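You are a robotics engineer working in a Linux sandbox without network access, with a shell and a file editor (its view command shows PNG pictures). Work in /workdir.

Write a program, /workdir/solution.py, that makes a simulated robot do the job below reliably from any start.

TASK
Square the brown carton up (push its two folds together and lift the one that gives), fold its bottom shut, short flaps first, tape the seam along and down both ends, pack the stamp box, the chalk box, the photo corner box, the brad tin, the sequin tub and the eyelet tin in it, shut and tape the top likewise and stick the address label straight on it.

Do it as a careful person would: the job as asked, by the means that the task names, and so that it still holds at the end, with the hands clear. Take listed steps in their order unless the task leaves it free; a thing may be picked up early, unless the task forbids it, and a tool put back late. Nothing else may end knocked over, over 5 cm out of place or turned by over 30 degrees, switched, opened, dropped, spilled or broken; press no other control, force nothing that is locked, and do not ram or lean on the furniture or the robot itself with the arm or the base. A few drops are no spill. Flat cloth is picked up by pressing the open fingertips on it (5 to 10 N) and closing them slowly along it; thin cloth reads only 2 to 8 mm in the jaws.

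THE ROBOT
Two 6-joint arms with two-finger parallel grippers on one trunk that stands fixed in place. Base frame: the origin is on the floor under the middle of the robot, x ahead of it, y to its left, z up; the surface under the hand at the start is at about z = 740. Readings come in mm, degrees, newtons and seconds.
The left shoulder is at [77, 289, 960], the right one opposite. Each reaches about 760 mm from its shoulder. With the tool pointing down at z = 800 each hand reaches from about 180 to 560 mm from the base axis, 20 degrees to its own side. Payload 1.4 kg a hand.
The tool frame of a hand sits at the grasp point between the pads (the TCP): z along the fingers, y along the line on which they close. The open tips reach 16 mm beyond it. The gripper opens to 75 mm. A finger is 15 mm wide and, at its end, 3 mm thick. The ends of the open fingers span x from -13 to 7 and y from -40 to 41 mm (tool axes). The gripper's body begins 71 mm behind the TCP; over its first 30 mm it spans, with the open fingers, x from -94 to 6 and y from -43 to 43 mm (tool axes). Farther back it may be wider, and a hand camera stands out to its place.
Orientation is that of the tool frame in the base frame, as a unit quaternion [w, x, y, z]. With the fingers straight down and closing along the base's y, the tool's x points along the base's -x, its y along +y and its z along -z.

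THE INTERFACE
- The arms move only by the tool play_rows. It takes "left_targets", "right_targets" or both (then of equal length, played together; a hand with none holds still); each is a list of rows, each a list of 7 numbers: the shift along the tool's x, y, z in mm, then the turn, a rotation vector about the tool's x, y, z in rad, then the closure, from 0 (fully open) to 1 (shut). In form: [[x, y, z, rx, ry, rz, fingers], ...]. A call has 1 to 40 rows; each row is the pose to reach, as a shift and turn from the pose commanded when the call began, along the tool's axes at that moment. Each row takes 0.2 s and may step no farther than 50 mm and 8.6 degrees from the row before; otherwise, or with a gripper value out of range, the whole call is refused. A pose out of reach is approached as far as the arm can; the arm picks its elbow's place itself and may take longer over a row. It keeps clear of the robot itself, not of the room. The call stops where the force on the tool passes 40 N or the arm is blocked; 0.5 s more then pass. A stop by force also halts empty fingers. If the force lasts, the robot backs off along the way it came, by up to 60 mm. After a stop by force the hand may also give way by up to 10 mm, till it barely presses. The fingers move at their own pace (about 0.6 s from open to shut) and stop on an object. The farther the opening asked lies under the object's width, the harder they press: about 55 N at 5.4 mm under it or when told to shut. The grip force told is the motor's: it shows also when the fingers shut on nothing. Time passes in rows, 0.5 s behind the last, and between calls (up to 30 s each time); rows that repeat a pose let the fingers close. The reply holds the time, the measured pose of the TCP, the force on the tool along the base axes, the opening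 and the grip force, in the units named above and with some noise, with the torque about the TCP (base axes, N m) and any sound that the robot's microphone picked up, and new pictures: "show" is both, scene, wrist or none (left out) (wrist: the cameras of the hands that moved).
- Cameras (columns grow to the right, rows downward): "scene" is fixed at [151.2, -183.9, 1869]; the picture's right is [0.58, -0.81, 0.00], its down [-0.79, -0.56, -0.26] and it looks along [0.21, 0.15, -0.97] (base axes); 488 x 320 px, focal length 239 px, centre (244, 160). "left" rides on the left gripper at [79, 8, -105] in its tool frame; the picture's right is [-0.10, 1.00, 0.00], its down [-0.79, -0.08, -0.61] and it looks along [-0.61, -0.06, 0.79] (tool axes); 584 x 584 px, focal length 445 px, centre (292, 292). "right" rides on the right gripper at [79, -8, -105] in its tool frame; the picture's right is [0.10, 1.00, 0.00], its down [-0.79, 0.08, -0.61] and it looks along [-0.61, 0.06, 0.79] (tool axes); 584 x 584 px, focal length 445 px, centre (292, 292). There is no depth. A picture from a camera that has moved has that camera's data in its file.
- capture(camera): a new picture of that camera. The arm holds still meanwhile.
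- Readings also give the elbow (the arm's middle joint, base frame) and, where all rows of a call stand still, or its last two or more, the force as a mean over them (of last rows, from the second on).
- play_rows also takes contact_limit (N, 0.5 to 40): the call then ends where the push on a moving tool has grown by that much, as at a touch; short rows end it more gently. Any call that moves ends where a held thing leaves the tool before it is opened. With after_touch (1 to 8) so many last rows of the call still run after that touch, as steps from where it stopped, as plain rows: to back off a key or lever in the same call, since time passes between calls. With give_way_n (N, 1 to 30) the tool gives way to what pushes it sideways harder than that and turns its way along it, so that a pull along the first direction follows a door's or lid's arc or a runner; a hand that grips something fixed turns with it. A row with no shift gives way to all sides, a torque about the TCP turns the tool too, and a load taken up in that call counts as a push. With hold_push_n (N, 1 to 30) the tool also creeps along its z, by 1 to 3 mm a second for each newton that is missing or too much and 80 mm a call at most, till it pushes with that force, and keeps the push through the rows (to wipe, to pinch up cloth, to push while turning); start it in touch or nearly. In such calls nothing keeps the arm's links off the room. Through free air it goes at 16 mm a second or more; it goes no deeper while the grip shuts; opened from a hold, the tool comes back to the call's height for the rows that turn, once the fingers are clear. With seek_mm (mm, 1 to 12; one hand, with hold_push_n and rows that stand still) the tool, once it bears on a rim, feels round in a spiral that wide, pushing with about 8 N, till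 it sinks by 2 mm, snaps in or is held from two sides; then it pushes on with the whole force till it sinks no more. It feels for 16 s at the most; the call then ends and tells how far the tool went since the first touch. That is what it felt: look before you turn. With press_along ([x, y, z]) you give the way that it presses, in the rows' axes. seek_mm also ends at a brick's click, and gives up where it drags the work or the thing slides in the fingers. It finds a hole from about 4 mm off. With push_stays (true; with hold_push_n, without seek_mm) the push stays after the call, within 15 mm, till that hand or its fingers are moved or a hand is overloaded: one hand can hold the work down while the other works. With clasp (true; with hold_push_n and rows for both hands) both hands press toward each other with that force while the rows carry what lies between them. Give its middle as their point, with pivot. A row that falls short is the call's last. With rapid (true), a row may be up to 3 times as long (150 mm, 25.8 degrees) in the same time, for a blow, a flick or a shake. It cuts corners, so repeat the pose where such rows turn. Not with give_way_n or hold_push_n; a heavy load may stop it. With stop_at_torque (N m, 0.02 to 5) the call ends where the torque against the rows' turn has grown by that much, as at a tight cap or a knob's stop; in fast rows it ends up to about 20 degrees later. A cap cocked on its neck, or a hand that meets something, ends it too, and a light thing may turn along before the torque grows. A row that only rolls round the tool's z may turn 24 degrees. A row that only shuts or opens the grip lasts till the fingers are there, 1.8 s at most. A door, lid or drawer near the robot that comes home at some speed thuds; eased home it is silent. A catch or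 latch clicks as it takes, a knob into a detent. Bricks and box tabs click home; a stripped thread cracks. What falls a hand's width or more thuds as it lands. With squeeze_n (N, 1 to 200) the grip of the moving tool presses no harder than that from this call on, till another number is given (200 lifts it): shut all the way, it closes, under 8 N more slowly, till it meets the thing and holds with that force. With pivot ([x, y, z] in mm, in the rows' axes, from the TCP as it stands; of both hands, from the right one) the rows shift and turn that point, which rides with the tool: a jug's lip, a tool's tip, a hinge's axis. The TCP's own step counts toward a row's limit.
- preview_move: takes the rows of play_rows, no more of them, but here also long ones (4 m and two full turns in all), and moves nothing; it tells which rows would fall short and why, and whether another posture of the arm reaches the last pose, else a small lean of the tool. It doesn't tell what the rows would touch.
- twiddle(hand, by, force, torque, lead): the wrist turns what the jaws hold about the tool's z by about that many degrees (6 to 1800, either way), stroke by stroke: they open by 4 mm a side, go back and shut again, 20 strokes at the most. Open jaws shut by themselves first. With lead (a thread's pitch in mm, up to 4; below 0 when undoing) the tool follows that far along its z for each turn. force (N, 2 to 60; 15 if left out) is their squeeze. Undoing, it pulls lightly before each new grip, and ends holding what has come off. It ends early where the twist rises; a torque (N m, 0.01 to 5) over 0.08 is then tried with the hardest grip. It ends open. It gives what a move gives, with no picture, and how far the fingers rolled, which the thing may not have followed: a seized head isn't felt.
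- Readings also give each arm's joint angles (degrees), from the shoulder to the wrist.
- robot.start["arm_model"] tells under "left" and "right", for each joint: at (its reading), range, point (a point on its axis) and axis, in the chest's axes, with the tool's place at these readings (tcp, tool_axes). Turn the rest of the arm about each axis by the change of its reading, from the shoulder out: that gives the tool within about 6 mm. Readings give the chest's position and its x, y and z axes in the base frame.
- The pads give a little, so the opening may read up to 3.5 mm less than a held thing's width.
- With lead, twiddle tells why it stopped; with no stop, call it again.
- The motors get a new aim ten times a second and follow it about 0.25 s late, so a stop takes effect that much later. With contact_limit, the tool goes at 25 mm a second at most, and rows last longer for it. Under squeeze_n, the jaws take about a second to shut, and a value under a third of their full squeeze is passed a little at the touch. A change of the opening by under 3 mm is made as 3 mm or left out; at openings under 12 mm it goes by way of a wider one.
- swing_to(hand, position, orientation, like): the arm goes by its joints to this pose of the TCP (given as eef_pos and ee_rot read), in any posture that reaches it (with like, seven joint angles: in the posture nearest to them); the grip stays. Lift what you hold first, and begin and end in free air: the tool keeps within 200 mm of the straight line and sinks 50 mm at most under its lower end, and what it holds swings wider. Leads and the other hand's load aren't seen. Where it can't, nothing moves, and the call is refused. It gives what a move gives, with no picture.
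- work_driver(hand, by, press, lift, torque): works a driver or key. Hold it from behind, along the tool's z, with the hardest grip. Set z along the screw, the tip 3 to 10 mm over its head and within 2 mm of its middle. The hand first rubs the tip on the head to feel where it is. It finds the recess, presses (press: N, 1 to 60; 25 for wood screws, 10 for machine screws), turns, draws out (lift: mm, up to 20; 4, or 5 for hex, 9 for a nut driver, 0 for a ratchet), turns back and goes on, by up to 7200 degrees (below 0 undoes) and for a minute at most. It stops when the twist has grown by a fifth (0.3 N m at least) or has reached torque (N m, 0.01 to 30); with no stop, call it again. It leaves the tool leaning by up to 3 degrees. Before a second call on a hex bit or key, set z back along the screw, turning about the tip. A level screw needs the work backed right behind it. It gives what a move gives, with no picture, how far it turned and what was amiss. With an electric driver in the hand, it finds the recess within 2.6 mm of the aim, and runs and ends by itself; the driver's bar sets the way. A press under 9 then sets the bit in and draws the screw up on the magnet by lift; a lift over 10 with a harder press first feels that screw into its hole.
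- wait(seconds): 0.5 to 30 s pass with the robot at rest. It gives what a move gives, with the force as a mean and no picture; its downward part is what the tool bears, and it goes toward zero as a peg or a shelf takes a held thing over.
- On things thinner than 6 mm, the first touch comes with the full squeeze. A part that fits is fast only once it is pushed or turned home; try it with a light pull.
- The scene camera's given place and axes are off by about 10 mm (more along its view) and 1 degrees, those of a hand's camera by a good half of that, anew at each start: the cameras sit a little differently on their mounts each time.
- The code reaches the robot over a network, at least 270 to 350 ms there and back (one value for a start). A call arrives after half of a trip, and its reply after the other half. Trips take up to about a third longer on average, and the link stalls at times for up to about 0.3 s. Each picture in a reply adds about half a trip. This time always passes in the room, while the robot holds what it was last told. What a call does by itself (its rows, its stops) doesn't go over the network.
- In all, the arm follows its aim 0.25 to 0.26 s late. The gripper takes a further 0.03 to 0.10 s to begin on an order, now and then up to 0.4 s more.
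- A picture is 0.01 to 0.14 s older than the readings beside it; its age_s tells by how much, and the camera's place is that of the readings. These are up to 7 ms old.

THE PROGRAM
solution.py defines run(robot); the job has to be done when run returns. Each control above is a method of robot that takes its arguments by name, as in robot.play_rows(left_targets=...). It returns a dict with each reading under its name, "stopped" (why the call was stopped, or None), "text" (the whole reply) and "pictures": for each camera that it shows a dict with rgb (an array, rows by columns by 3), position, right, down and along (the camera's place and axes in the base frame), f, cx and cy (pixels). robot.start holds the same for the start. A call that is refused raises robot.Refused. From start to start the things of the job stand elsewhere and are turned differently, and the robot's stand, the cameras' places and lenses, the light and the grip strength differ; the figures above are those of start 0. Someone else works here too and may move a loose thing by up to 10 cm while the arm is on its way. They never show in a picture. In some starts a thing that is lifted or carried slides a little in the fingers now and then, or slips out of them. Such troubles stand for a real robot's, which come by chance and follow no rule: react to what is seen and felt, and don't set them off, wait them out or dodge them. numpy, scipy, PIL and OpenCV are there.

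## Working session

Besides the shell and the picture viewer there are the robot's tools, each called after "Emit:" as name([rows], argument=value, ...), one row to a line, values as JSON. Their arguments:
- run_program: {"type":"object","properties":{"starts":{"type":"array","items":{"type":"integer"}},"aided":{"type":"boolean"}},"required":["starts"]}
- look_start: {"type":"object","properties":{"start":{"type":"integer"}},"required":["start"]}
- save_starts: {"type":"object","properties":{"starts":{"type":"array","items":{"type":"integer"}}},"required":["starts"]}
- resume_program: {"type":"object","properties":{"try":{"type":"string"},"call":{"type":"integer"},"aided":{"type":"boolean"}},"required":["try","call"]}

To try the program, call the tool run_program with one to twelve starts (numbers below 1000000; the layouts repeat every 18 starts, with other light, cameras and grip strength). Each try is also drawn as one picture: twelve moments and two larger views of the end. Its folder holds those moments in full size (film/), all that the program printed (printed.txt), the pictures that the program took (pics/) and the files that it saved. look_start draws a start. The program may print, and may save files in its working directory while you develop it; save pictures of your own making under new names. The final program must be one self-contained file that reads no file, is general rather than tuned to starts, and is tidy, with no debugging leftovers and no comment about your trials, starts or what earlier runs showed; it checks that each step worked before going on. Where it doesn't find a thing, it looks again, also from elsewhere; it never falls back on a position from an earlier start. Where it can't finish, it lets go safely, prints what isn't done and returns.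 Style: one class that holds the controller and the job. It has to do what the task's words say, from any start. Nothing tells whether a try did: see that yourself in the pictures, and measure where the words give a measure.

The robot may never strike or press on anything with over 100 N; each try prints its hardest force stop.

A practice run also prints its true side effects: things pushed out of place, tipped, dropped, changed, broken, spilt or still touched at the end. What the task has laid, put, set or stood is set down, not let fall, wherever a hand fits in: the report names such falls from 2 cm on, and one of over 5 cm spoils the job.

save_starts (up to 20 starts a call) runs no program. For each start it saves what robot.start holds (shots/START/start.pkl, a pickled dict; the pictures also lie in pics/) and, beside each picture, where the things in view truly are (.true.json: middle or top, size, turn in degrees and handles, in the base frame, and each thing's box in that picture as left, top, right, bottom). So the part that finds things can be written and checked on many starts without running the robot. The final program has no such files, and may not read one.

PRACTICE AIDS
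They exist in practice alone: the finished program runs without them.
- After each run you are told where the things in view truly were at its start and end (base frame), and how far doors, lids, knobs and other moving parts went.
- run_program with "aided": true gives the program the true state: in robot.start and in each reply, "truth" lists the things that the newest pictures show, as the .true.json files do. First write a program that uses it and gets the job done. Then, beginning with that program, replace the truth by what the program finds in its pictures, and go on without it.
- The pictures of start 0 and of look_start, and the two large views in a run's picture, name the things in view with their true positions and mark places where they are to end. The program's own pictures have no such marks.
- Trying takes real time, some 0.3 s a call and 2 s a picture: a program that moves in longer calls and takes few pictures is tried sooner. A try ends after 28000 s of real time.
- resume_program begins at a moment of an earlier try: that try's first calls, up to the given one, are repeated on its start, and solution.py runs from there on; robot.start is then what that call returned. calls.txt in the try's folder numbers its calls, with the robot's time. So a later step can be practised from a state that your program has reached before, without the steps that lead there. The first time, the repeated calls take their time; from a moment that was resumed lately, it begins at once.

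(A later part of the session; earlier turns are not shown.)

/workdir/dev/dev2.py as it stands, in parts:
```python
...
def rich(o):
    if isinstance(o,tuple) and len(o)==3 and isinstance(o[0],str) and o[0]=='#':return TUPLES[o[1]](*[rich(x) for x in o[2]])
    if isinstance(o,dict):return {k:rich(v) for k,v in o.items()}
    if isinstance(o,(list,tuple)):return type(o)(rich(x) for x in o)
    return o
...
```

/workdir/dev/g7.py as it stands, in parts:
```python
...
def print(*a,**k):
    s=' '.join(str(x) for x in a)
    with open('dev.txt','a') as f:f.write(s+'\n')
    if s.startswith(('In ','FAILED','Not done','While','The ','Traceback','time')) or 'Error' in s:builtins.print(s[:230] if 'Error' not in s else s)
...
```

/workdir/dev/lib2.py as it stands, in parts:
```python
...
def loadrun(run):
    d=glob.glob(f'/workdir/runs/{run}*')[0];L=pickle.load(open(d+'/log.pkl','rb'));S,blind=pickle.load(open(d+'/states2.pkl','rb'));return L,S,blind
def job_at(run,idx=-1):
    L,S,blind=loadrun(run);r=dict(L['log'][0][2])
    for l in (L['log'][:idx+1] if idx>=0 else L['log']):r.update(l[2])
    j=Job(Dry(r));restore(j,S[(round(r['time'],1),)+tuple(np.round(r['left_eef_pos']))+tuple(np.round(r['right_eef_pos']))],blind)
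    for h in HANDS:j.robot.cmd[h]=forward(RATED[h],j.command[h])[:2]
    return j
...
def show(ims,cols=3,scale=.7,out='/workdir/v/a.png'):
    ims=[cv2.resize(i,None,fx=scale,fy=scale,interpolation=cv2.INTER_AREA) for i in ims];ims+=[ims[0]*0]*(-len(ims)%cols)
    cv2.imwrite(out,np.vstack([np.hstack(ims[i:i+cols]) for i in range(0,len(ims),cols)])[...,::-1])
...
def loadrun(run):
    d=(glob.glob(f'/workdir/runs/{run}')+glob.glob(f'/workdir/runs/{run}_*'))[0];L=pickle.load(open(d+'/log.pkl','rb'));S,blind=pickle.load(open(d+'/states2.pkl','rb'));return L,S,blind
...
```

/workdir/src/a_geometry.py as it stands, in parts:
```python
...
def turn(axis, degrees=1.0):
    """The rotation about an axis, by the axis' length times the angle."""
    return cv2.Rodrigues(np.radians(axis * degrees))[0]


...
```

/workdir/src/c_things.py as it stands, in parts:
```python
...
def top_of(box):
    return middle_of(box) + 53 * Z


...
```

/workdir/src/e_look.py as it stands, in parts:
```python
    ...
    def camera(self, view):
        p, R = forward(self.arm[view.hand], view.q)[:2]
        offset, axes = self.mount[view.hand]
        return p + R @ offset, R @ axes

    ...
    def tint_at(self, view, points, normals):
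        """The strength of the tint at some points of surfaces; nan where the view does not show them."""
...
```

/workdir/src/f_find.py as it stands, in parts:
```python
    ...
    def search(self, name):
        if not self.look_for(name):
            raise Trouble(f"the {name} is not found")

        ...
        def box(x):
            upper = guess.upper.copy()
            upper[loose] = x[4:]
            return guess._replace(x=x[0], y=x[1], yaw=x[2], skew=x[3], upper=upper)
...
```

```bash
cd /workdir/dev; cut -c1-130 ../runs/114_start3/dev.txt | sed -n '/fold_long_flaps [0-9]/,$p' | sed 's/  */ /g; s/\. / /g; s/\.\]/]/g' | head -90
```

```text
fold_long_flaps 186-235
 247 (-130, -46) [-134 0 -50] [ 0 -0 3] [-2 -5 -3]
 gun -130 handle [-2.9 1.2 -4.9] middle [-2.7 -0.8 -6.2] tilt 90
 249 (-124, -46) [-129 0 -51] [ 0 -0 0] [-5 -6 -4]
 250 (-124, -46) [-128 0 -51] [ 0 -1 0] [-5 -6 -4]
 251 (-124, -46) [-126 0 -50] [ 0 -1 0] [-8 -3 -4]
 252 (-124, -46) [-116 2 -49] [-0 -2 0] [-9 -1 -3]
 TEXT 253 heard: rip
 253 (-123, -32) [-122 2 -42] [-0 -4 0] [ -5 -0 -11]
 254 (-123, -18) [-122 -0 -28] [-0 -4 0] [ -7 -1 -11]
 255 (-123, -6) [-121 -1 -15] [-0 -3 0] [ -6 -1 -12]
 256 (-121, 4) [-120 -4 2] [-0 0 0] [-3 -1 -9]
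 257 (-121, 10) [-109 1 8] [-0 -1 0] [ -1 -0 -10]
 TEXT 258 heard: snap, rip
 258 (-105, 12) [-98 3 7] [-0 -3 0] [-2 1 -4]
 259 (-80, 12) [-89 0 6] [ 7 -4 0] [-2 6 -1]
 262 (-60, 12) [-63 -2 7] [ 9 -2 0] [-4 4 -3]
 263 (-40, 12) [-41 -1 7] [10 -2 0] [-5 4 -2]
 264 (-20, 12) [-19 -1 7] [ 9 -1 0] [-5 3 -2]
 TEXT 265 heard: snap
 265 (0, 12) [ 2 -1 8] [ 8 -0 0] [-7 2 -1]
 266 (20, 12) [24 -1 8] [4 1 0] [-8 3 -1]
 267 (40, 12) [39 -2 8] [5 2 0] [-9 3 -0]
 268 (60, 12) [65 -2 8] [1 4 0] [-10 4 0]
 269 (80, 12) [80 -0 7] [1 4 0] [-12 3 1]
 gun 80 handle [-4.6 4.3 -1.9] middle [-4.2 2.8 -4.1] tilt 91
 272 (94, 10) [93 -0 8] [2 4 0] [-13 5 -2]
 273 (104, 10) [106 -0 8] [0 4 0] [-14 5 -1]
 TEXT 274 heard: rip
 274 (110, 10) [119 7 -18] [-7 -1 0] [-13 6 -5]
 275 (126, -10) [122 5 -13] [ 0 -4 0] [-15 8 -6]
 276 (124, -12) [119 4 -10] [ 0 -7 -1] [5 3 0]
 277 (124, -23) [119 -1 -23] [ 0 -6 -2] [7 0 0]
 278 (124, -34) [118 -3 -32] [ 0 -4 -3] [ 7 -1 0]
 279 (124, -44) [118 -3 -41] [ 0 -1 -6] [ 6 -2 -0]
 280 (124, -45) [120 -0 -46] [ 0 -1 -5] [ 5 -2 0]
 281 (124, -45) [121 1 -47] [ 0 -2 -4] [16 -6 -7]
 282 (124, -45) [121 0 -48] [ 0 -2 -1] [15 -5 -5]
 283 (124, -45) [122 -1 -40] [ 0 -1 -5] [16 -5 -4]
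 284 (124, -45) [123 1 -41] [ 0 -2 -9] [16 -5 -2]
 285 (124, -45) [125 -0 -44] [-0 -2 -9] [15 -4 -1]
 286 (124, -45) [127 -1 -45] [ -0 -1 -10] [14 -4 -2]
 287 (124, -45) [129 -1 -44] [ -0 0 -11] [13 -5 -0]
 288 (124, -45) [131 -3 -42] [ -0 3 -13] [12 -4 -2]
 289 (124, -45) [132 -3 -41] [ -0 5 -16] [13 -5 0]
 [300] box [391 39 31 87] [90 90 90 90] q0.96 err[-4.4 -2.7 -1 ] -0.5 W88/92 B89/89/53/51 T-1/0/-0/3
 bare 268
In tape_seam, the tape has a gap.
 [313] box [389 38 32 87] [90 90 90 90] q0.97 err[-5.4 -3.4 -1 ] -0.0 W88/92 B89/89/53/51 T-1/-/-0/3
In tape_seam, the flaps do not go down.
 [332] box [376 62 34 88] [90 53 90 53] q0.95 err[-2.5 0.6 -1 ] 0.1 W88/92 B89/89/53/53 T-1/-/-1/4
 337 (-130, -46) [-132 -5 -41] [ 0 4 -4] [-4 -6 -3]
 gun -130 handle [-4.1 1.7 -4.7] middle [-3.6 -1.4 -7 ] tilt 92
 339 (-124, -46) [-124 0 -40] [-0 4 -0] [-7 -6 -3]
 340 (-124, -46) [-122 0 -40] [-0 4 -0] [-8 -4 -3]
 TEXT 341 heard: rip
 341 (-124, -46) [-120 1 -41] [-0 3 -0] [-7 -2 -1]
 342 (-123, -32) [-121 4 -34] [-0 -0 0] [ -7 -1 -12]
 TEXT 343 heard: rip
 343 (-123, -18) [-122 2 -22] [-0 -2 0] [ -6 1 -11]
 344 (-123, -6) [-121 -1 -10] [-0 -1 0] [ -6 1 -11]
 345 (-121, 4) [-106 -1 8] [-0 -0 -0] [ -1 -1 -10]
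 346 (-105, 12) [-96 4 6] [-0 -4 0] [-2 -2 -6]
 TEXT 347 heard: rip
 347 (-80, 12) [-83 -0 6] [ 2 -3 0] [-2 -1 -1]
 TEXT 350 heard: rip
 350 (-60, 12) [-66 3 7] [ 7 -6 0] [-4 4 -3]
 TEXT 351 heard: rip, rip
 351 (-40, 12) [-44 2 6] [10 -7 0] [-5 3 -4]
 TEXT 352 heard: rip
 352 (-20, 12) [-20 0 7] [10 -7 0] [-5 4 -1]
 TEXT 353 heard: rip
 353 (0, 12) [-0 0 8] [10 -7 0] [-8 4 -1]
 TEXT 354 heard: rip
 354 (20, 12) [21 -2 8] [ 9 -6 0] [-7 3 -2]
 TEXT 355 heard: rip
 355 (40, 12) [43 -0 8] [ 7 -6 0] [-7 4 0]
 TEXT 356 heard: rip
 356 (60, 12) [62 -0 8] [ 5 -6 0] [-9 4 -0]
 TEXT 357 heard: rip
 357 (80, 12) [83 -1 8] [ 3 -5 0] [-11 3 0]
 gun 80 handle [-4.8 3.6 -1.4] middle [-4.4 1.9 -3.8] tilt 91
 TEXT 360 heard: rip
 360 (94, 10) [93 -1 9] [ 4 -4 0] [-12 4 -1]
 361 (104, 10) [105 -1 8] [ 2 -3 0] [-12 5 -3]
 362 (110, 10) [123 1 -8] [-8 -4 0] [-8 4 -3]
 TEXT 363 heard: rip
 363 (126, -10) [124 5 -10] [ 0 -4 -0] [-10 5 -4]
 364 (124, -12) [120 4 -8] [ 0 -8 -3] [-2 4 -2]
 TEXT 365 heard: rip
```

```bash
cd /workdir/dev; grep -H "  gun " ../runs/114_start*/dev.txt ../runs/11[0-3]*/dev.txt 2>/dev/null | sed 's/..\/runs\///; s/\/dev.txt//; s/  */ /g'; grep -n "def hold_gun" -A62 ../src/g_handle.py | cut -d- -f2- | cut -c1-190
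```

```text
114_start2: gun -130 handle [-4.9 3.9 0.3] middle [-4.6 2.4 -1.9] tilt 91
114_start2: gun 80 handle [-6.7 5.7 1.4] middle [-6.9 5.4 -1.5] tilt 91
114_start2: gun -130 handle [-0.7 3.5 0.6] middle [-1.2 2.3 -5.7] tilt 93
114_start2: gun 80 handle [-2.8 6.4 1.5] middle [-2.4 5.5 -4.6] tilt 90
114_start3: gun -130 handle [-2.9 1.2 -4.9] middle [-2.7 -0.8 -6.2] tilt 90
114_start3: gun 80 handle [-4.6 4.3 -1.9] middle [-4.2 2.8 -4.1] tilt 91
114_start3: gun -130 handle [-4.1 1.7 -4.7] middle [-3.6 -1.4 -7. ] tilt 92
114_start3: gun 80 handle [-4.8 3.6 -1.4] middle [-4.4 1.9 -3.8] tilt 91
114_start3: gun -130 handle [-4.4 1.6 -4.7] middle [-4.4 0.2 -6.2] tilt 90
114_start3: gun 80 handle [-4.9 4. -2. ] middle [-4.3 2.2 -2.9] tilt 90
114_start4: gun -130 handle [-2.2 1.8 -2.7] middle [-2.1 1.2 -2.7] tilt 91
114_start4: gun 80 handle [-3.1 3.5 0.2] middle [-3.3 3.6 0.3] tilt 90
114_start5: gun -130 handle [-1.7 2.2 -0.9] middle [-1.2 -0. -1.6] tilt 90
114_start5: gun 80 handle [-1.9 3.3 0.1] middle [-1.8 2.6 0.1] tilt 90
114_start5: gun -130 handle [-3.5 2.7 -1.2] middle [-2.6 0.4 -0.8] tilt 90
114_start6: gun -130 handle [-6.4 -0. -3.1] middle [-6. -1.2 -3.5] tilt 91
114_start6: gun 80 handle [-7.2 2.1 0. ] middle [-6.9 1.2 -0.7] tilt 90
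114_start6: gun -130 handle [-7.2 -0.5 -1.9] middle [-7.3 -0.8 -2.9] tilt 91
114_start6: gun 80 handle [-6.8 3.9 -0.3] middle [-7.7 2.7 -1. ] tilt 90
207:    def hold_gun(self, origin, axes):
        self.hold("left", "gun", origin, axes, GUN_BALLS, *GUN_WEIGHT)
        self.contact["left"] = origin + axes @ ROLLER

    def lay_gun(self, place):
        held = self.held["left"]
        R = turn(Z, place[2]) @ held.axes.T
        p = vec(*place[:2], GUN_HEIGHT) - R @ held.origin
        self.travel("left", p + 50 * Z, R, speed=150)
        self.go("left", Aim(p + 2 * Z), speed=60, exact=True)
        self.held["left"] = held._replace(weight=0.0)
        self.go("left", Aim(p - 2 * Z), speed=40)
        self.release("left", 0.2)
        self.blocks["gun"] = gun_block(*place)
        self.go("left", Aim(p + 70 * Z), speed=100)

    def parking_place(self):
        """A free place beside the working space where the left hand can take the gun either way round."""
        room = self.room("left", 0.2, ("gun", "table"), True)

        def rooms(place):
            yield from (room(p + up * Z, R) for p, R in (self.gun_grasp(place, way) for way in (True, False)) for up in (0, 70))
            yield self.table_room("gun", gun_block(*place), self.working_space()) / 2.5 + 6
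        places = cuboid(range(260, 500, 10), range(400, 560, 15), range(70, 131, 10))
        return roomiest([(0.02 * np.linalg.norm(place - [330, 450, 90]), place) for place in places], rooms, 25)[0]

    def park_gun(self):
        self.take_gun(False)
        self.lay_gun(self.parking_place())

    def return_gun(self):
        """Lays the gun where it was found, or as near to that as there is room."""
        self.take_gun(False)
        room = self.room("left", 0.2, ("table",), True)

        def rooms(place):
            yield from (room(p + up * Z, R) for p, R in [self.gun_grasp(place, False)] for up in (0, 70))
            yield self.table_room("gun", gun_block(*place), slack=30) + 8
        shifts = cuboid(range(-20, 21, 10), range(-20, 21, 10), (-5, 0, 5))
        self.lay_gun(roomiest([(0.2 * np.linalg.norm(shift * [1, 1, 3]), self.gun_home + shift) for shift in shifts], rooms, 15)[0])
```

```bash
cd /workdir/dev; sed -n '1,40p;168,206p' ../src/g_handle.py; cat ../src/b_sight.py
```

```text
    # ------------------------------------------------------- taking and putting

    def hold(self, hand, name, origin, axes, balls, weight, centre):
        """Notes what a hand holds, from the thing's own frame in the tool frame and its balls and weight in that frame."""
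        self.held[hand] = Held(name, self.width(hand), origin, axes, moved(balls, origin, axes), weight, origin + axes @ centre)
        self.blocks.pop(name, None)

    def carrier(self, name):
        return next((hand for hand in HANDS if self.held[hand].name == name), None)

    def approach(self, name, plan, grip):
        """Brings open fingers round a thing. The plan gives the hand and its pose; it is made anew where the thing is seen to have moved."""
        if name not in self.blocks:
            self.search(name)
        for _ in range(4):
            (hand, p, R), before = plan(), self.blocks[name]
            self.rest(OTHER[hand])
            self.travel(hand, p + 70 * Z, R, grip)
            if not self.find(name, [self.snap(hand)]):
                self.search(name)
            now = self.blocks[name]
            shift, twist = (now.centre - before.centre) * [1, 1, 0], wrap(yaw_of(now) - yaw_of(before), 180)
            if np.linalg.norm(shift) < 8 and abs(twist) < 6 and np.linalg.norm(self.aim[hand].p - p - 70 * Z) < 1:
                p, R = before.centre + shift + turn(Z, twist) @ (p - before.centre), turn(Z, twist) @ R
                self.go(hand, Aim(p + 30 * Z, R), speed=70, rest=3, exact=True)
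                self.go(hand, Aim(p), speed=50, rest=3, exact=True)
                if np.linalg.norm(self.miss(hand)) > 9:
                    raise Trouble(f"the fingers do not get round the {name}")
                return hand
        raise Trouble(f"the {name} does not stay in its place")

    def seize(self, hand, name, width, force):
        self.grip(hand, 1.0, squeeze_n=force)
        if not -7 < self.width(hand) - width < 4:
            raise Trouble(f"the {name} is not between the fingers")

    def release(self, hand, grip):
        self.held[hand] = self.held[hand]._replace(weight=0.0)
        self.grip(hand, grip, squeeze_n=200)
        def place_rooms(option):
            centre, yaw = option
            yield self.table_room(name, Block(centre, turn(Z, yaw), item.size / 2), spaces) / 2.5
            yield from rooms(centre, yaw, tilt)
            yield from rooms(centre, yaw, item.tilt)
        places = cuboid(range(220, 640, 20), SIDE[hand] * np.arange(230, 620, 20), (TABLE + item.size[2] / 2,))
        options = [(0.01 * abs(abs(centre[1]) - 330), (centre, yaw)) for centre in places for yaw in range(-120, 121, 30)]
        (centre, yaw), room = roomiest(options, place_rooms, 14)
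        if room < 2:
            raise Trouble(f"there is no free place for the {name}")
        self.set_item_down(hand, vec(*centre[:2], TABLE), yaw, tilt)

    def working_space(self):
        """The strip of table on which the carton is worked; while it is flat, also its way there and the room for bracing it."""
        space = [Block(vec(500, 55, TABLE), np.eye(3), vec(400, 245, 50))]
        if self.box.skew < 45:
            space.append(Block(vec(self.squaring_place()[0], 300, TABLE), np.eye(3), vec(110, 55, 50)))
            space += [Block(vec(x, y, TABLE), turn(Z, yaw), vec(200, 145, 50)) for x, y, yaw in np.linspace(self.box[:3], self.squaring_place(), 5)]
        return space

    def clear_away(self, name):
        if name not in self.blocks or gap_to_blocks(footprint_balls(self.blocks[name]), stacked(self.working_space())) < 0:
            self.set_aside(name)

    # The tape gun. For taping the hand holds it reversed, with the camera over the roll.

    @staticmethod
    def gun_grasp(place, reverse):
        R = turn(Z, place[2])
        return vec(*place[:2], GUN_HEIGHT) + R @ (vec(25, 0, -9) if reverse else vec(15, 0, -8)), R @ down(180 * reverse)

    def take_gun(self, reverse):
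        if not self.carrier("gun"):
            self.approach("gun", lambda: ("left", *self.gun_grasp(gun_place(self.blocks["gun"]), reverse)), 0.2)
            self.seize("left", "gun", 20, 200)
            place, (p, R) = gun_place(self.blocks["gun"]), self.pose("left")
            self.hold_gun((vec(*place[:2], GUN_HEIGHT) - p) @ R * [1, 0, 1], down(180 * reverse).T)
            self.go("left", Aim(self.aim["left"].p + 70 * Z), speed=100)



# --------------------------------------------------------------------------- sight

# A hand camera's picture, with the arm's joint angles, the lens (f, cx, cy), the other arm as balls and its colours.
View = namedtuple("View", "hand q rgb lens other masks")


def rays_of(view, pixels):
    """Unit rays in the camera's axes through pixels (column, row)."""
    f, cx, cy = view.lens
    rays = np.column_stack([(pixels - [cx - 0.5, cy - 0.5]) / f, np.ones(len(pixels))])
    return rays / np.linalg.norm(rays, axis=1)[:, None]


def outside(rays, eye, parts):
    """The angle (rad) by which each ray from the eye passes outside of the convex parts; below 0 where it hits one."""
    least = np.ones(len(rays))
    for part in parts:
        seen = part - eye
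        seen /= np.linalg.norm(seen, axis=1)[:, None]
        x, y, z = middle = seen.mean(axis=0)
        flat = seen @ [[y, x * z], [-x, y * z], [0, -x * x - y * y]] / np.maximum(seen @ middle, 0.02)[:, None]
        ring = cv2.convexHull(flat.astype(np.float32), returnPoints=False)[:, 0]
        normals = cross(seen[np.roll(ring, -1)], seen[ring])
        normals /= np.linalg.norm(normals, axis=1)[:, None] + 1e-12
        least = np.minimum(least, (normals @ rays.T).max(axis=0))
    return least


def tints(rgb):
    """Red and blue against green, in hundredths of a logarithm, and the brightness of the strongest channel."""
    smooth = cv2.GaussianBlur(rgb.astype(np.float32), (0, 0), 1.2) + 0.5
    red, blue = (100 * np.log(smooth[..., c] / smooth[..., 1]) for c in (0, 2))
    return red, blue, smooth.max(axis=2)


def border(rgb, mask, clear, count, random):
    """Pixels on a mask's border, each moved to where the colour changes fastest."""
    v, u = np.nonzero(mask & ~ndimage.binary_erosion(mask) & ndimage.binary_erosion(clear, iterations=5))
    some = random.permutation(len(u))[:count]
    u, v = u[some], v[some]
    soft = cv2.GaussianBlur(mask.astype(np.float32), (0, 0), 2.5)
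    normals = np.column_stack([soft[v, u - 1] - soft[v, u + 1], soft[v - 1, u] - soft[v + 1, u]])
    normals /= np.linalg.norm(normals, axis=1)[:, None] + 1e-9
    steps = np.arange(-3, 4.6, 0.5)
    line = [v[:, None] + steps * normals[:, 1:], u[:, None] + steps * normals[:, :1]]
    smooth = cv2.GaussianBlur(rgb.astype(np.float32), (0, 0), 0.9)
    colours = np.stack([ndimage.map_coordinates(smooth[..., c], line, order=1) for c in range(3)])
    change = np.linalg.norm(colours[..., 2:] - colours[..., :-2], axis=0)
    weight = np.maximum(change - 0.6 * change.max(axis=1, keepdims=True), 1e-9)
    return np.column_stack([u, v]) + (weight @ steps[1:-1] / weight.sum(axis=1))[:, None] * normals


def rectangle_round(points, size):
    """The middle and the yaw, within 45 degrees of the base's axes, of a rectangle of about a size round most of the points."""
    if len(points) < 100:
        raise Trouble("the mat or the carton on it is not in sight")
    spans = {yaw: np.percentile(points @ turn(Z, yaw)[:2, :2], [2, 98], axis=0) for yaw in range(-44, 45, 2)}
    yaw = min(spans, key=lambda yaw: np.linalg.norm(np.ptp(spans[yaw], axis=0) - 0.95 * size))
    return vec(*turn(Z, yaw)[:2, :2] @ spans[yaw].mean(axis=0), yaw)


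# Postures of the right arm, mirrored for the left, and poses (x, y, z, yaw, tilt) over the table's ends.
SURVEY_POSTURES = [(9, 21, 1, 69, 19, -86), (32, 15, 13, 35, -7, -94), (-4, 3, 45, 51, 62, 22), (53, 22, -8, 66, 12, 108),
                   (72, 30, -2, 77, -47, -5)]
SURVEY_SIDES = [(440, 300, 1010, 15, 22), (380, 330, 980, 0, 0), (250, 350, 965, 0, -8)]
OPEN_FINGERTIPS = np.array([(5.2, -39, 14.5), (5.2, 39, 14.5)])
# The size of an arm's errors: six joints' zeros, the base's shift and lean, the camera's shift and turn.
USUAL_ERRORS = (0.4, 0.4, 0.4, 1.8, 1.5, 2.1, 0.9, 0.7, 0.7, 0.15, 0.35, 2.5, 3.7, 6.6, 0.3, 0.3, 0.3)


def arm_with_errors(hand, errors):
    """An arm whose joints' zeros are off, though hardly its TCP in the middle of its reach."""
    arm, middle = RATED[hand]._replace(zero=np.radians(errors[:6])), np.radians([0, 30, -10, 68, 0, 0])
    shift = forward(RATED[hand], middle)[0] - forward(arm, middle)[0] + vec(-1.4, 0, -1.4) + errors[6:9]
    return Arm(arm.base + shift, turn(vec(errors[9], errors[10] - 0.9, 0)), arm.zero)
```

```bash
cd /workdir/dev; sed -n '1,150p' ../src/e_look.py; sed -n '1,50p' ../src/f_find.py
```

```text
    # ------------------------------------------------------------------- sight

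    def snap(self, hand):
        picture = self.note(self.robot.capture(camera=hand))["pictures"][hand]
        if hand not in self.mount:
            p, R = self.read_pose(hand)
            axes = np.column_stack([picture["right"], picture["down"], picture["along"]])
            self.mount[hand] = (np.array(picture["position"]) - p) @ R, R.T @ axes
        lens = picture["f"], picture["cx"], picture["cy"]
        return View(hand, self.links(hand), np.asarray(picture["rgb"]), lens, self.body(OTHER[hand]), {})

    def camera(self, view):
        p, R = forward(self.arm[view.hand], view.q)[:2]
        offset, axes = self.mount[view.hand]
        return p + R @ offset, R @ axes

    def face(self, hand, target, distance, azimuth, elevation):
        """Points a hand's camera at a target, as nearly from the wished direction as the room allows."""
        room, offset = self.room(hand, 0.0), self.mount[hand][0]

        def pose(x):
            ray = turn(Z, x[0]) @ vec(cos(x[1]), 0, -sin(x[1]))
            R = turn(ray, x[3]) @ down(x[0], 61 - x[1])
            return target - x[2] * ray - R @ offset, R

        def score(x):
            return min(room(*pose(x)), 35) - 0.3 * np.hypot(x[0] - azimuth, x[1] - elevation) - 0.05 * np.hypot(x[2] - distance, x[3])
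        best = climb(score, (azimuth, elevation, distance, 0), (20, 15, 30, 30), self.random, 15)[0]
        self.travel(hand, *pose(best), 0.0)

    def look(self, hand, *sight):
        self.face(hand, *sight)
        return self.snap(hand)

    def mask(self, view, colours):
        """The pixels of a view that have one of the colours."""
        if not view.masks:
            red, blue, bright = tints(view.rgb)
            red, blue = red - self.cast[view.hand][0], blue - self.cast[view.hand][1]
            strength, direction = np.hypot(red, blue), np.degrees(np.arctan2(blue, red))
            for name, (least, most, way, tolerance) in COLOURS.items():
                view.masks[name] = (strength > least) & (strength < most) & (np.abs(wrap(direction - way)) < tolerance) & (bright > 25)
            lit = np.percentile(bright[~self.blind[view.hand]], 75)
            view.masks["paper"] = (strength < 9) & (bright > 0.68 * lit)
            view.masks["slate"] = (strength < 14) & (bright < 0.48 * lit)
            view.masks["glare"] = view.rgb.min(axis=2) > 247
        return np.any([view.masks[name] for name in colours], axis=0)

    def tint_at(self, view, points, normals):
        """The strength of the tint at some points of surfaces; nan where the view does not show them."""
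        eye, axes = self.camera(view)
        (f, cx, cy), seen = view.lens, (points - eye) @ axes
        where = (seen[:, :2] / seen[:, 2:] * f + [cx - 0.5, cy - 0.5]).T[::-1]
        red, blue, _ = tints(view.rgb)
        strength = np.where(self.blind[view.hand], np.nan, np.hypot(red - self.cast[view.hand][0], blue - self.cast[view.hand][1]))
        rays = (points - eye) / np.linalg.norm(seen, axis=1)[:, None]
        shown = ((rays * normals).sum(axis=1) < -0.2) & self.unhidden(view, rays, ("box", "leaflet", "gun", "feeder", *ITEMS)) & (seen[:, 2] > 0)
        return np.where(shown, ndimage.map_coordinates(strength, where, order=0, cval=np.nan), np.nan)

    def unhidden(self, view, rays, ignore):
        """Which rays of a view meet neither the robot nor a known thing other than those to ignore."""
        eye = self.camera(view)[0]
        blocks = [b for name, b in self.blocks.items() if not name.startswith(ignore + ("table", "wall"))] + ROBOT_BLOCKS[:1]
        balls = view.other[:, :3] - eye
        distance = np.linalg.norm(balls, axis=1)
        past_arm = rays @ balls.T < np.sqrt(np.maximum(distance ** 2 - (view.other[:, 3] + 8) ** 2, 0))
        return (outside(rays, eye, [corners(block) for block in blocks]) > 0.004) & (past_arm.all(axis=1) | ("arm" in ignore))

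    def footprint(self, views, colours, height, ignore):
        """Where the pixels of some colours lie if they are at a height, and the area that each stands for."""
        points, areas = [], []
        for view in views:
            eye, axes = self.camera(view)
            pixels = np.argwhere((self.mask(view, colours) & ~self.blind[view.hand])[::3, ::3])[:, ::-1] * 3.0
            rays = rays_of(view, pixels) @ axes.T
            rays = rays[(rays[:, 2] < -0.3) & self.unhidden(view, rays, ignore)]
            distance = (height - eye[2]) / rays[:, 2]
            points.append((eye + rays * distance[:, None])[:, :2])
            areas.append((3 * distance / view.lens[0]) ** 2)
        return np.vstack(points), np.concatenate(areas)

    def spot(self, views, colours, height, size, ignore):
        """The place on the table where the views show most of some colours within a patch of that size."""
        points, areas = self.footprint(views, colours, height, ignore)
        cells = np.arange(self.mat[0] - EDGE_BEFORE_MAT - 10, 850, 8.0), np.arange(self.mat[1] - WALL_BESIDE_MAT, 900, 8.0)
        votes = ndimage.gaussian_filter(np.histogram2d(*points.T, cells, weights=areas)[0], size / 24, mode="constant")
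        return vec(*(edges[i] + 4 for edges, i in zip(cells, np.unravel_index(np.argmax(votes), votes.shape))))

    def evidence(self, view, parts, leeway, colours, ignore):
        """Rays round some parts with how much each speaks for the thing, and rays along the border of its colours.

        Paper is judged only against the table, since the room behind it is white too.
        """
        eye, axes = self.camera(view)
        mask = ndimage.binary_opening(ndimage.binary_closing(self.mask(view, colours), iterations=2))
        grid = np.argwhere(~self.blind[view.hand][::3, ::3])[:, ::-1] * 3
        slack = leeway / np.linalg.norm(np.vstack(parts).mean(axis=0) - eye)

        def nearby(pixels):
            rays = rays_of(view, pixels) @ axes.T
            keep = outside(rays, eye, [np.vstack(parts)]) < slack
            if "paper" in colours:
                keep &= rays[:, 2] * (self.mat[0] + EDGE_BEYOND_MAT - eye[0]) < rays[:, 0] * (TABLE - eye[2])
            keep[keep] = self.unhidden(view, rays[keep], ignore)
            return pixels[keep], rays[keep]
        pixels, rays = nearby(grid)
        some = self.random.permutation(len(rays))[:2000]
        u, v = pixels[some].T
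        bare = self.mask(view, [name for name in ("wood", "mat") if name not in colours])
        votes = np.where(mask[v, u], 1, np.where(bare[v, u], -1, np.where(self.mask(view, ["glare"])[v, u], 0, -0.2)))
        edge = nearby(border(view.rgb, mask, ~self.blind[view.hand], 1500, self.random))[1][:300]
        return eye, rays[some], votes * np.sqrt(len(rays) / max(len(some), 1)), edge

    def fit(self, views, shape, starts, spread, colours, ignore, leeway=25.0):
        """Fits the outline of a shape, a function from parameters to convex parts, to the views.

        Gives the parameters, and how well the outline and the colours agree, from 0 to 1.
        """
        seen = [self.evidence(view, shape(starts[0]), leeway + 2 * spread[0], colours, ignore) for view in views]
        seen = sorted(seen, key=lambda sight: -np.maximum(sight[2], 0).sum())[:5]

        def overlap(x):
            parts, strangeness = shape(x), (((x - np.array(starts)) / spread) ** 2).sum(axis=1).min()
            return sum(votes @ np.clip(0.5 - 100 * outside(rays, eye, parts), 0, 1) for eye, rays, votes, _ in seen) - strangeness

        def misses(x):
            parts = shape(x)
            return np.concatenate([445 * outside(edge, eye, parts) for eye, _, _, edge in seen])
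        best = best_climb(overlap, starts, spread, self.random, 4 + 2 * len(spread), 25)[0]
        best = settle(misses, best, np.array(spread) / 10, (4, 3, 2, 1.5, 1.5))
        beyond = np.concatenate([outside(rays, eye, shape(best)) * np.linalg.norm(shape(best)[0][0] - eye) for eye, rays, _, _ in seen])
        votes = np.concatenate([sight[2] for sight in seen])
        right, wrong = votes[(votes > 0) & (beyond < 1)], votes[np.where(votes > 0, (beyond > 1) & (beyond < leeway), beyond < -1)]
        return best, right.sum() / (right.sum() + np.abs(wrong).sum() + 20)

    # ------------------------------------------------------------- calibration

    def survey(self):
        """Views of the whole table from postures that turn every joint, with the hands high above it."""
        self.blocks["unknown near"] = Block(vec(500, 0, 800), np.eye(3), vec(400, 900, 60))
        self.blocks["unknown far"] = Block(vec(750, 0, 900), np.eye(3), vec(200, 900, 150))
        outer, inner = sorted(HANDS, key=lambda hand: -SIDE[hand] * self.aim[hand].p[1])
        views = []
        self.rest(outer)
        for hand in (inner, outer):
            postures = np.radians(SURVEY_POSTURES) * ([-1, 1, 1, 1, -1, -1] if hand == "left" else 1)
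            poses = [forward(RATED[hand], q)[:2] for q in postures]
            poses += [(vec(x, SIDE[hand] * y, z), down(SIDE[hand] * yaw, tilt)) for x, y, z, yaw, tilt in SURVEY_SIDES]
            for pose in poses:

    # ---------------------------------------------------------- finding things

    def find_leaflet(self, views):
        face = lambda place: [corners(leaflet_block(*place))[:4]]
        place, quality = self.fit(views, face, [(self.mat[0] + 280, self.mat[1], 0)], (35, 45, 7), ["paper"], ("leaflet",))
        self.blocks["leaflet"] = leaflet_block(*place)
        return quality > 0.5

    def find_gun(self, views):
        """Finds the gun about where it was, or, given several views, by the red hub of its roll."""
        colours, ignore = ["red"], ("gun",)
        searches = [([gun_place(self.blocks["gun"])], (8, 8, 4), 60)] if "gun" in self.blocks else []
        if len(views) > 1:
            roll = vec(*self.spot(views, colours, GUN_HEIGHT + 25, 75, ignore), 0)
            searches.append(([(*(roll - turn(Z, yaw) @ ROLL)[:2], yaw) for yaw in range(0, 360, 45)], (20, 20, 10), 260))
        for starts, spread, leeway in searches:
            place, quality = self.fit(views, lambda at: placed(GUN_PARTS, *at, GUN_HEIGHT), starts, spread, colours, ignore, leeway)
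            if quality > 0.5:
                self.blocks["gun"] = gun_block(*place)
                return True
        return False

    def find_item(self, name, views, floor=TABLE):
        colour, size = ITEMS[name][:2]
        x, y = self.spot(views, [colour], floor + size[2] / 2, size[0], (name,))
        if is_round(name):
            solid, starts, spread = drum(0, 0, size[0] / 2, 0, size[2]), [(x, y)], (12, 12)
        else:
            solid, starts, spread = cuboid(*np.outer(size[:2], (-0.5, 0.5)), (0, size[2])), [(x, y, a) for a in (0, 60, 120)], (12, 12, 20)
        place, quality = self.fit(views, lambda at: placed([solid], *at, z=floor), starts, spread, [colour], (name,))
        if quality > 0.55:
            self.blocks[name] = Block(vec(*place[:2], floor + size[2] / 2), turn(Z, 0 if is_round(name) else place[2]), size / 2)
        return quality > 0.55

    def find_label(self, views):
        """Finds the feeder, and on it the label, whose free end points toward the robot."""
        ignore = ("feeder",)
        x, y = self.spot(views, ["slate"], TABLE + 45, 120, ignore)
        solid = cuboid(*np.outer(FEEDER_HALF[:2], (-1, 1)), (TABLE, LABEL_HEIGHT))
        (x, y, yaw), quality = self.fit(views, lambda at: placed([solid], *at), [(x, y, 0), (x, y, 45)], (20, 20, 15), ["slate"], ignore)
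        if quality < 0.5:
            return False
        yaw = wrap(yaw, 90)
        self.blocks["feeder"] = Block(vec(x, y, TABLE + FEEDER_HALF[2]), turn(Z, yaw), FEEDER_HALF)
        sheet = cuboid(*np.outer(LABEL_HALF, (-1, 1)), (LABEL_HEIGHT,))
        start = vec(*(vec(x, y, 0) - FEEDER_BEHIND_LABEL * heading(yaw))[:2], yaw)
        place, quality = self.fit(views, lambda at: placed([sheet], *at), [start], (4, 4, 3), ["paper"], ignore, 8)
        self.label = place if quality > 0.5 else None
        return quality > 0.5
```

```bash
cd /workdir/dev; cat > tl.py <<'E'
import sys,re
t=open(f'../runs/{sys.argv[1]}/dev.txt').read().split('\n')
out=[];snd={}
for l in t:
    m=re.match(r'  TEXT (\d+) heard: (.*)',l)
    if m:snd[m[1]]=''.join(w[0].upper() for w in m[2].split(', '));continue
    m=re.match(r'    (\d+) \((.*?)\) \[(.*?)\]',l)
    if m:
        if int(sys.argv[2])<=int(m[1])<=int(sys.argv[3]):out.append(f"{m[1][-2:]}:{','.join(x.rstrip('.').replace('-0','0') for x in m[3].split())}{snd.get(m[1],'')}")
        n=int(m[1]);continue
    m=re.search(r'\[(\d+)\] box',l)
    if m:n=int(m[1])
    if 'n' in dir() and int(sys.argv[2])<=n<=int(sys.argv[3]) and not l.startswith('  gun'):out.append('\n'+re.sub(r'\s+',' ',l).replace('. ',' ').replace('.]',']')[:150]+'\n')
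print(' '.join(out).replace('\n \n','\n'))
E
python3 tl.py 114_start2 305 600; python3 tl.py 114_start5 300 600
```

```text
 [311] box [405 -5 28 89] [85 53 85 53] q0.95 err[-3.7 -2.1 -1 ] -0.1 W90/90 B87/87/53/53 T-4/-/-/2
fold_long_flaps 166-311
 23:-129,-2,-45 25:-119,3,-51 26:-117,4,-50R 27:-121,-3,-41R 28:-120,-1,-26 29:-120,-1,-15R 30:-108,-6,8R 31:-96,5,6 32:-84,1,5R 35:-61,1,5R 36:-43,2,4RR 37:-20,1,5R 38:0,0,5R 39:21,-1,5R 40:42,-1,4R 41:60,-2,4R 42:86,-2,3R 45:93,0,3R 46:105,0,3 47:119,2,-22 48:126,1,-18 49:123,3,-21R 50:123,2,-22 51:123,0,-31R 52:123,-1,-43 53:124,-2,-45 54:124,-1,-46R 55:124,-1,-47 56:125,-1,-46S 
 [367] box [419 3 29 89] [90 90 90 90] q0.97 err[-0.4 -0.4 -1 ] -0.1 W90/90 B90/90/90/90 T-4/-/-/-
 bare 16
In tape_seam, the tape has a gap.
 [380] box [415 1 28 89] [90 90 90 90] q0.95 err[-5.4 -2.7 -1 ] -1.0 W90/90 B90/90/90/90 T-4/-/-/-
 92:-127,2,-49 94:-116,3,-48 95:-114,3,-48 96:-112,2,-48 97:-109,0,-48 98:-119,-4,-42 99:-119,-4,-25 00:-119,-1,-13 01:-115,-4,8 02:-119,-1,4 03:-119,-2,3 06:-66,56,-51 07:-55,23,-48 08:-36,15,-39 09:-9,7,-35 10:19,-2,-30 11:50,-6,-28 12:69,-6,-25 13:89,-4,-22 16:93,-5,-13 17:95,7,0 18:71,5,7 19:60,10,4 20:50,7,-12 21:46,5,-15 22:55,0,-18 23:66,-6,-29 24:67,-4,-41 25:69,-3,-51 26:74,-4,-58 27:74,-2,-54 28:74,-1,-50 29:76,0,-51 30:76,-1,-50 31:76,0,-49 
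 fit n2 wide0 q0.53 [639.3 54.6 22.2 85.3] [90 90 90 90]
 [442] box [630 132 13 79] [90 90 90 90] q0.95 err[-6.6 19.5 1 ] 10.7 W90/90 B90/-/90/90 T-2/-/-/-
 bare 72
In tape_seam, the tape has a gap.
 fit n2 wide0 q0.30 [521.1 47 23.8 91.9] [90 53 90 53]
 [455] box [632 114 7 86] [90 90 90 90] q0.30 err[-2.1 1.5 1 ] 4.9 W90/90 B90/90/90/90 T-2/-/-/-
In tape_seam, there is no room for taping.
 [470] box [629 114 3 88] [90 90 90 90] q0.92 err[-7.3 0.7 1 ] 1.3 W90/90 B90/-/90/90 T-2/-/5/-
In tape_seam, there is no room for taping.
tape_seam 311-474
FAILED 12 taping the bottom
time 1304.9
In tidy_up, the left hand cannot reach [355 268 809].
In tidy_up, the left hand cannot reach [355 268 809].
In tidy_up, the left hand cannot reach [355 268 809].
In tidy_up, the left hand cannot reach [355 268 809].
tidy_up 474-490



 [305] box [403 1 29 90] [85 53 85 53] q0.97 err[ 4.9 0.1 -1 ] 2.6 W90/90 B87/87/50/53 T-/-/-/-
fold_long_flaps 220-305
 18:-132,-3,-45 20:-121,5,-52 21:-120,6,-52 22:-118,3,-53 23:-107,2,-53 24:-120,-4,-47 25:-120,-3,-30 26:-119,-2,-18 27:-124,-2,-7 28:-117,-3,5 29:-110,2,10 30:-102,0,7 31:-88,-3,5 34:-63,1,8 35:-39,0,8 36:-21,1,8 37:-1,1,9 38:18,0,9 39:41,0,9 40:64,-1,9 41:79,2,9 44:92,0,9 45:121,2,-19 46:122,2,-18 47:120,4,-16 48:120,2,-21 49:120,0,-34 50:120,-2,-40 51:121,-3,-49 52:122,-2,-45 53:121,1,-46 54:121,-1,-39 55:122,1,-42 56:125,1,-43 57:127,-2,-45 58:128,-3,-42 59:130,-4,-41 60:132,-4,-41 
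 [371] box [411 37 37 87] [90 90 90 90] q0.94 err[-2.6 -1.5 -1 ] 0.3 W88/92 B89/89/53/51 T-/-/-/5
 bare 248
In tape_seam, the tape has a gap.
 [384] box [414 37 36 87] [85 53 85 53] q0.97 err[-1.1 -2 -1 ] -0.7 W88/92 B89/89/53/51 T-1/-/-/-
 97:-134,-3,-46 99:-125,1,-46 00:-124,1,-46R 01:-122,2,-40R 02:-122,2,-26 03:-121,0,-15R 
 TEXT 404 left hand out of reach, approached as far as the arm can: row 2 (row 2: the arm would meet the other arm; short by 4.0 mm and 1.0 degrees)
In tape_seam, a move was stopped (a pose was out of reach).
 TEXT 405 left hand out of reach, approached as far as the arm can: row 1 (row 1: the arm would meet the other arm; short by 17.0 mm and 5.0 degrees)
While letting go, a move was stopped (a pose was out of reach).
 TEXT 406 right hand out of reach, approached as far as the arm can: row 9 (row 9: joint 4 at its end (1 is at the shoulder); short by 17.0 mm and 2.0
In tape_seam, a move was stopped (a pose was out of reach).
 TEXT 407 right hand out of reach, approached as far as the arm can: row 1 (row 1: joint 4 at its end (1 is at the shoulder); short by 8.0 mm and 8.0 
While letting go, a move was stopped (a pose was out of reach).
 [411] box [417 37 30 87] [85 53 85 53] q0.98 err[-3.1 3.5 -1 ] -0.5 W88/92 B89/89/51/53 T-1/-/4/-
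 TEXT 414 right hand out of reach, approached as far as the arm can: row 8 (row 8: the arm would meet the other arm; short by 11.0 mm and 2.0 degrees)
In tape_seam, a move was stopped (a pose was out of reach).
 TEXT 416 left hand out of reach, approached as far as the arm can: row 1 (row 1: the arm would meet the other arm; short by 26.0 mm and 6.0 degrees)
While letting go, a move was stopped (a pose was out of reach).
tape_seam 305-416
FAILED 12 taping the bottom
time 1185.4
In tidy_up, the left hand cannot reach [373 211 811].
 TEXT 417 left hand out of reach, approached as far as the arm can: row 1 (row 1: the arm would meet the other arm; short by 33.0 mm and 8.0 degrees)
While letting go, a move was stopped (a pose was out of reach).
In tidy_up, the left hand cannot reach [373 211 811].
 TEXT 418 left hand out of reach, approached as far as the arm can: row 1 (row 1: the arm would meet the other arm; short by 34.0 mm and 8.0 degrees)
While letting go, a move was stopped (a pose was out of reach).
In tidy_up, the left hand cannot reach [373 211 811].
 TEXT 419 left hand out of reach, approached as far as the arm can: row 1 (row 1: the arm would meet the other arm; short by 28.0 mm and 6.0 degrees)
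While letting go, a move was stopped (a pose was out of reach).
In tidy_up, the left hand cannot reach [373 211 811].
 TEXT 420 left hand out of reach, approached as far as the arm can: row 2 (row 2: the arm would meet the other arm; short by 19.0 mm and 5.0 degrees)
While letting go, a move was stopped (a pose was out of reach).
tidy_up 416-420
```

```bash
cd /workdir/dev; python3 tl.py 114_start4 213 274;  python3 tl.py 114_start6 194 260; python3 tl.py 114_start6 410 520; python3 tl.py 114_start3 360 520
```

```text
 [213] box [407 17 21 90] [85 53 85 53] q0.95 err[-2.8 0 -1 ] -0.5 W90/90 B87/87/53/53 T-/-/-/9
fold_long_flaps 164-213
 26:-131,-2,-43 28:-119,0,-43 29:-118,0,-43R 30:-121,1,-37R 31:-121,1,-26 32:-121,-1,-13R 33:-116,-4,7 34:-98,5,9R 35:-84,4,7R 38:-66,1,7R 39:-41,0,8RR 40:-19,-2,8R 41:-3,-1,8R 42:24,-1,7R 43:45,-1,7R 44:61,0,6R 45:80,-1,5R 48:95,-1,6R 49:105,-1,5 50:121,1,-20 51:127,2,-15 52:123,4,-22R 53:123,3,-23 54:123,0,-30 55:122,-2,-42R 56:124,-4,-50 57:124,-1,-39 58:123,0,-42 59:123,0,-45S 
 [270] box [416 26 22 89] [90 90 90 90] q0.97 err[-2.6 0.5 -1 ] 0.1 W89/91 B90/90/90/90 T-1/0/0/8
 bare 0
tape_seam 213-274


 [194] box [411 18 27 91] [85 53 85 53] q0.96 err[-0.2 -0.7 -1 ] -0.6 W90/90 B88/88/53/53 T-1/-/-/-
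fold_long_flaps 144-194
 08:-133,-3,-44 10:-127,-2,-43 11:-125,0,-43R 12:-121,5,-39 13:-123,1,-24 14:-122,2,-12R 15:-107,-2,7R 16:-99,5,5 17:-87,1,4R 20:-63,-1,5RR 21:-43,0,5R 22:-18,0,6R 23:0,-1,6R 24:22,-1,6R 25:41,0,6R 26:63,-2,6R 27:82,-1,6R 30:94,0,6 31:118,1,-12 32:121,4,-10 33:118,5,-9R 34:118,2,-20 35:118,0,-32R 36:118,-1,-44R 37:120,-2,-46 38:120,-3,-45 39:120,0,-46 40:120,1,-47S 
 [251] box [413 23 29 88] [90 90 90 90] q0.98 err[ 0.3 -1.6 -1 ] -0.9 W88/92 B90/90/90/90 T-1/0/1/4
 bare 0
tape_seam 194-255


 [414] box [443 -15 30 93] [85 0 85 0] q0.97 err[-0.5 -1.1 0 ] 0.2 W88/92 B90/90/90/90 T84/86/-1/1
 [435] box [447 -12 30 88] [85 1 85 15] q0.97 err[ 0.6 -0.7 0 ] -0.5 W92/88 B90/90/90/90 T88/84/2/14
In fold_long_flaps, a flap has not taken its crease.
 fit n2 wide0 q0.84 [449.7 7.8 47.6 97.4] [85 0 85 0]
 [444] box [447 -12 31 88] [85 2 85 15] q0.96 err[-0.4 -0.7 0 ] -0.4 W92/88 B90/-/90/90 T88/84/2/14
 [455] box [438 -11 30 88] [85 1 85 14] q0.98 err[ 1.6 -1.3 0 ] -0.4 W92/88 B90/-/90/90 T88/84/3/14
 [467] box [444 -16 29 90] [85 14 85 14] q0.97 err[ 0.5 -1.6 0 ] 0.2 W89/91 B90/90/90/90 T84/81/14/14
 [485] box [442 -12 29 91] [85 53 85 53] q0.98 err[-1.7 0.6 0 ] 0.1 W90/90 B90/90/90/90 T88/88/53/53
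fold_long_flaps 403-485
 97:-132,-3,-45 99:-123,-1,-45 00:-121,0,-45 01:-119,0,-45R 02:-122,4,-35 03:-122,2,-24R 04:-101,-4,6R 05:-93,8,8 06:-95,6,4 07:-87,-1,2R 10:-62,-3,4R 11:-41,-1,4RR 12:-21,0,4R 13:2,-2,4R 14:22,-1,4R 15:41,-2,5R 16:61,-1,4R 17:80,-1,4R 20:95,-1,4R
60:93,-1,9R 61:105,-1,8 62:123,1,-8 63:124,5,-10R 64:120,4,-8 65:120,-1,-21R 66:119,-2,-33 67:120,-3,-43R 68:122,-1,-44 69:122,1,-46 70:121,1,-46 71:122,1,-46S 
 [382] box [378 71 37 87] [90 90 90 90] q0.98 err[-3.9 -1.5 -1 ] 0.6 W88/92 B90/90/90/90 T-1/0/-0/4
 bare 28
In tape_seam, the tape has a gap.
 [395] box [378 71 37 86] [90 90 90 90] q0.97 err[-5.1 -2 -1 ] 0.5 W88/92 B90/90/90/90 T-/-/-/4
 10:-131,-2,-48 12:-124,2,-48 13:-122,2,-48R 14:-122,3,-42R 15:-122,1,-29 16:-121,-1,-16R 17:-118,-5,1 18:-105,2,7 19:-95,3,6R 20:-85,-1,5 23:-62,1,6R 24:-42,1,6RR 25:-21,1,7R 26:-2,-1,7R 27:20,1,8R 28:41,0,8R 29:62,0,8R 30:81,0,8R 33:95,0,8R 34:105,-1,8 35:125,1,-14 36:125,4,-14R 37:121,4,-12 38:121,-1,-22R 39:121,-2,-33 40:121,-2,-42R 41:123,-1,-46 42:123,2,-47 43:123,1,-46 44:124,1,-46S 
 [455] box [382 84 38 88] [90 90 90 90] q0.98 err[ 0.1 0.2 -1 ] -0.4 W88/92 B90/90/90/90 T-1/0/-0/4
 bare 28
In tape_seam, the tape has a gap.
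tape_seam 235-464
FAILED 12 taping the bottom
time 1272.1
tidy_up 464-478
```

```bash
cd /workdir/dev; cat pv.py; grep -n capture ../runs/114_start3/calls.txt | sed -n '1,200p' | awk -F: '{print $2}' | awk '$1>380 && $1<390 || $1>453' | cut -c1-80; grep capture ../runs/114_start2/calls.txt | awk '$1>365 && $1<375' | cut -c1-80
```

```text
exec(open('lib2.py').read())
# usage: pv.py run n1 n2 ... : hand views at calls
run=sys.argv[1];L,S,blind=loadrun(run);want=[int(a) for a in sys.argv[2:]]
print([n for n,*_ in L['views']])
show([rich(v).rgb for n,v,st,T in L['views'] if n in want],min(3,len(want)) if len(want)!=4 else 2,.75 if len(want)<5 else .6)
381 1087.9 s capture
382 1088.3 s capture
384 1091.2 s capture
386 1096.0 s capture
454 1257.0 s capture
455 1257.4 s capture
457 1260.5 s capture
459 1264.1 s capture
468 1286.6 s capture
366 1034.5 s capture
367 1035.0 s capture
369 1038.1 s capture
371 1042.1 s capture
```

```bash
cd /workdir/dev; cat > bl.py <<'E'
exec(open('lib2.py').read())
# usage: bl.py run n1 n2 [run n1 n2 ...]: contrast along the seam in the views of those calls
ims=[];a=sys.argv[1:]
for run,*ns in zip(a[::3],a[1::3],a[2::3]):
    L,S,blind=loadrun(run);j=job_at(run,int(ns[1]));V=[rich(v) for n,v,st,T in L['views'] if str(n) in ns]
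    way = np.r_[-150:-122:4, -104:105:4, 126:151:4]
    down_wall, R = np.maximum(np.abs(way) - 114, 0), turn(Z, j.box.yaw)
    points = top_of(j.box) + np.outer(np.clip(way, -114, 114), R[:, 0]) - np.outer(down_wall, Z)
    normals = np.where(down_wall[:, None] > 0, np.outer(np.sign(way), R[:, 0]), Z)
    for v in V:
        T=[j.tint_at(v, points + across * R[:, 1], normals) for across in (-42, -8, 8, 42)]
        c=np.minimum(T[1],T[2])-np.fmin(T[0],T[3])
        print(run,v.hand,' '.join('.' if np.isnan(x) else str(int(x)) for x in np.r_[c[:7],np.nan,c[7:-7:4],np.nan,c[-7:]]))
        im=v.rgb.copy();eye,ax=j.camera(v);f,cx,cy=v.lens
        for across in (-42,-8,8,42):
            s=(points+across*R[:,1]-eye)@ax
            for p in (s[:,:2]/s[:,2:]*f+[cx,cy])[np.r_[0:7:2,7:60:13,60:67:2]]:cv2.circle(im,tuple(int(x) for x in p),1,(0,0,255),-1)
        ims.append(im)
show(ims,2,.75)
E
python3 bl.py 114_start3 384 386 114_start2 369 371
```

```text
114_start3 right 74 82 88 91 79 88 89 . 33 36 38 41 41 43 46 45 44 44 43 41 41 39 . . . . . . . .
114_start3 left . . . . . . . . . . . . 44 46 45 47 48 49 51 52 54 60 . 6 4 3 4 2 5 2
114_start2 right 73 71 74 76 78 79 82 . 41 38 40 42 43 43 39 38 41 43 45 44 43 49 . . . . . . . .
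114_start2 left . . . . . . . . . . 32 37 38 40 42 42 44 43 46 48 49 56 . 10 9 7 8 5 5 6
```

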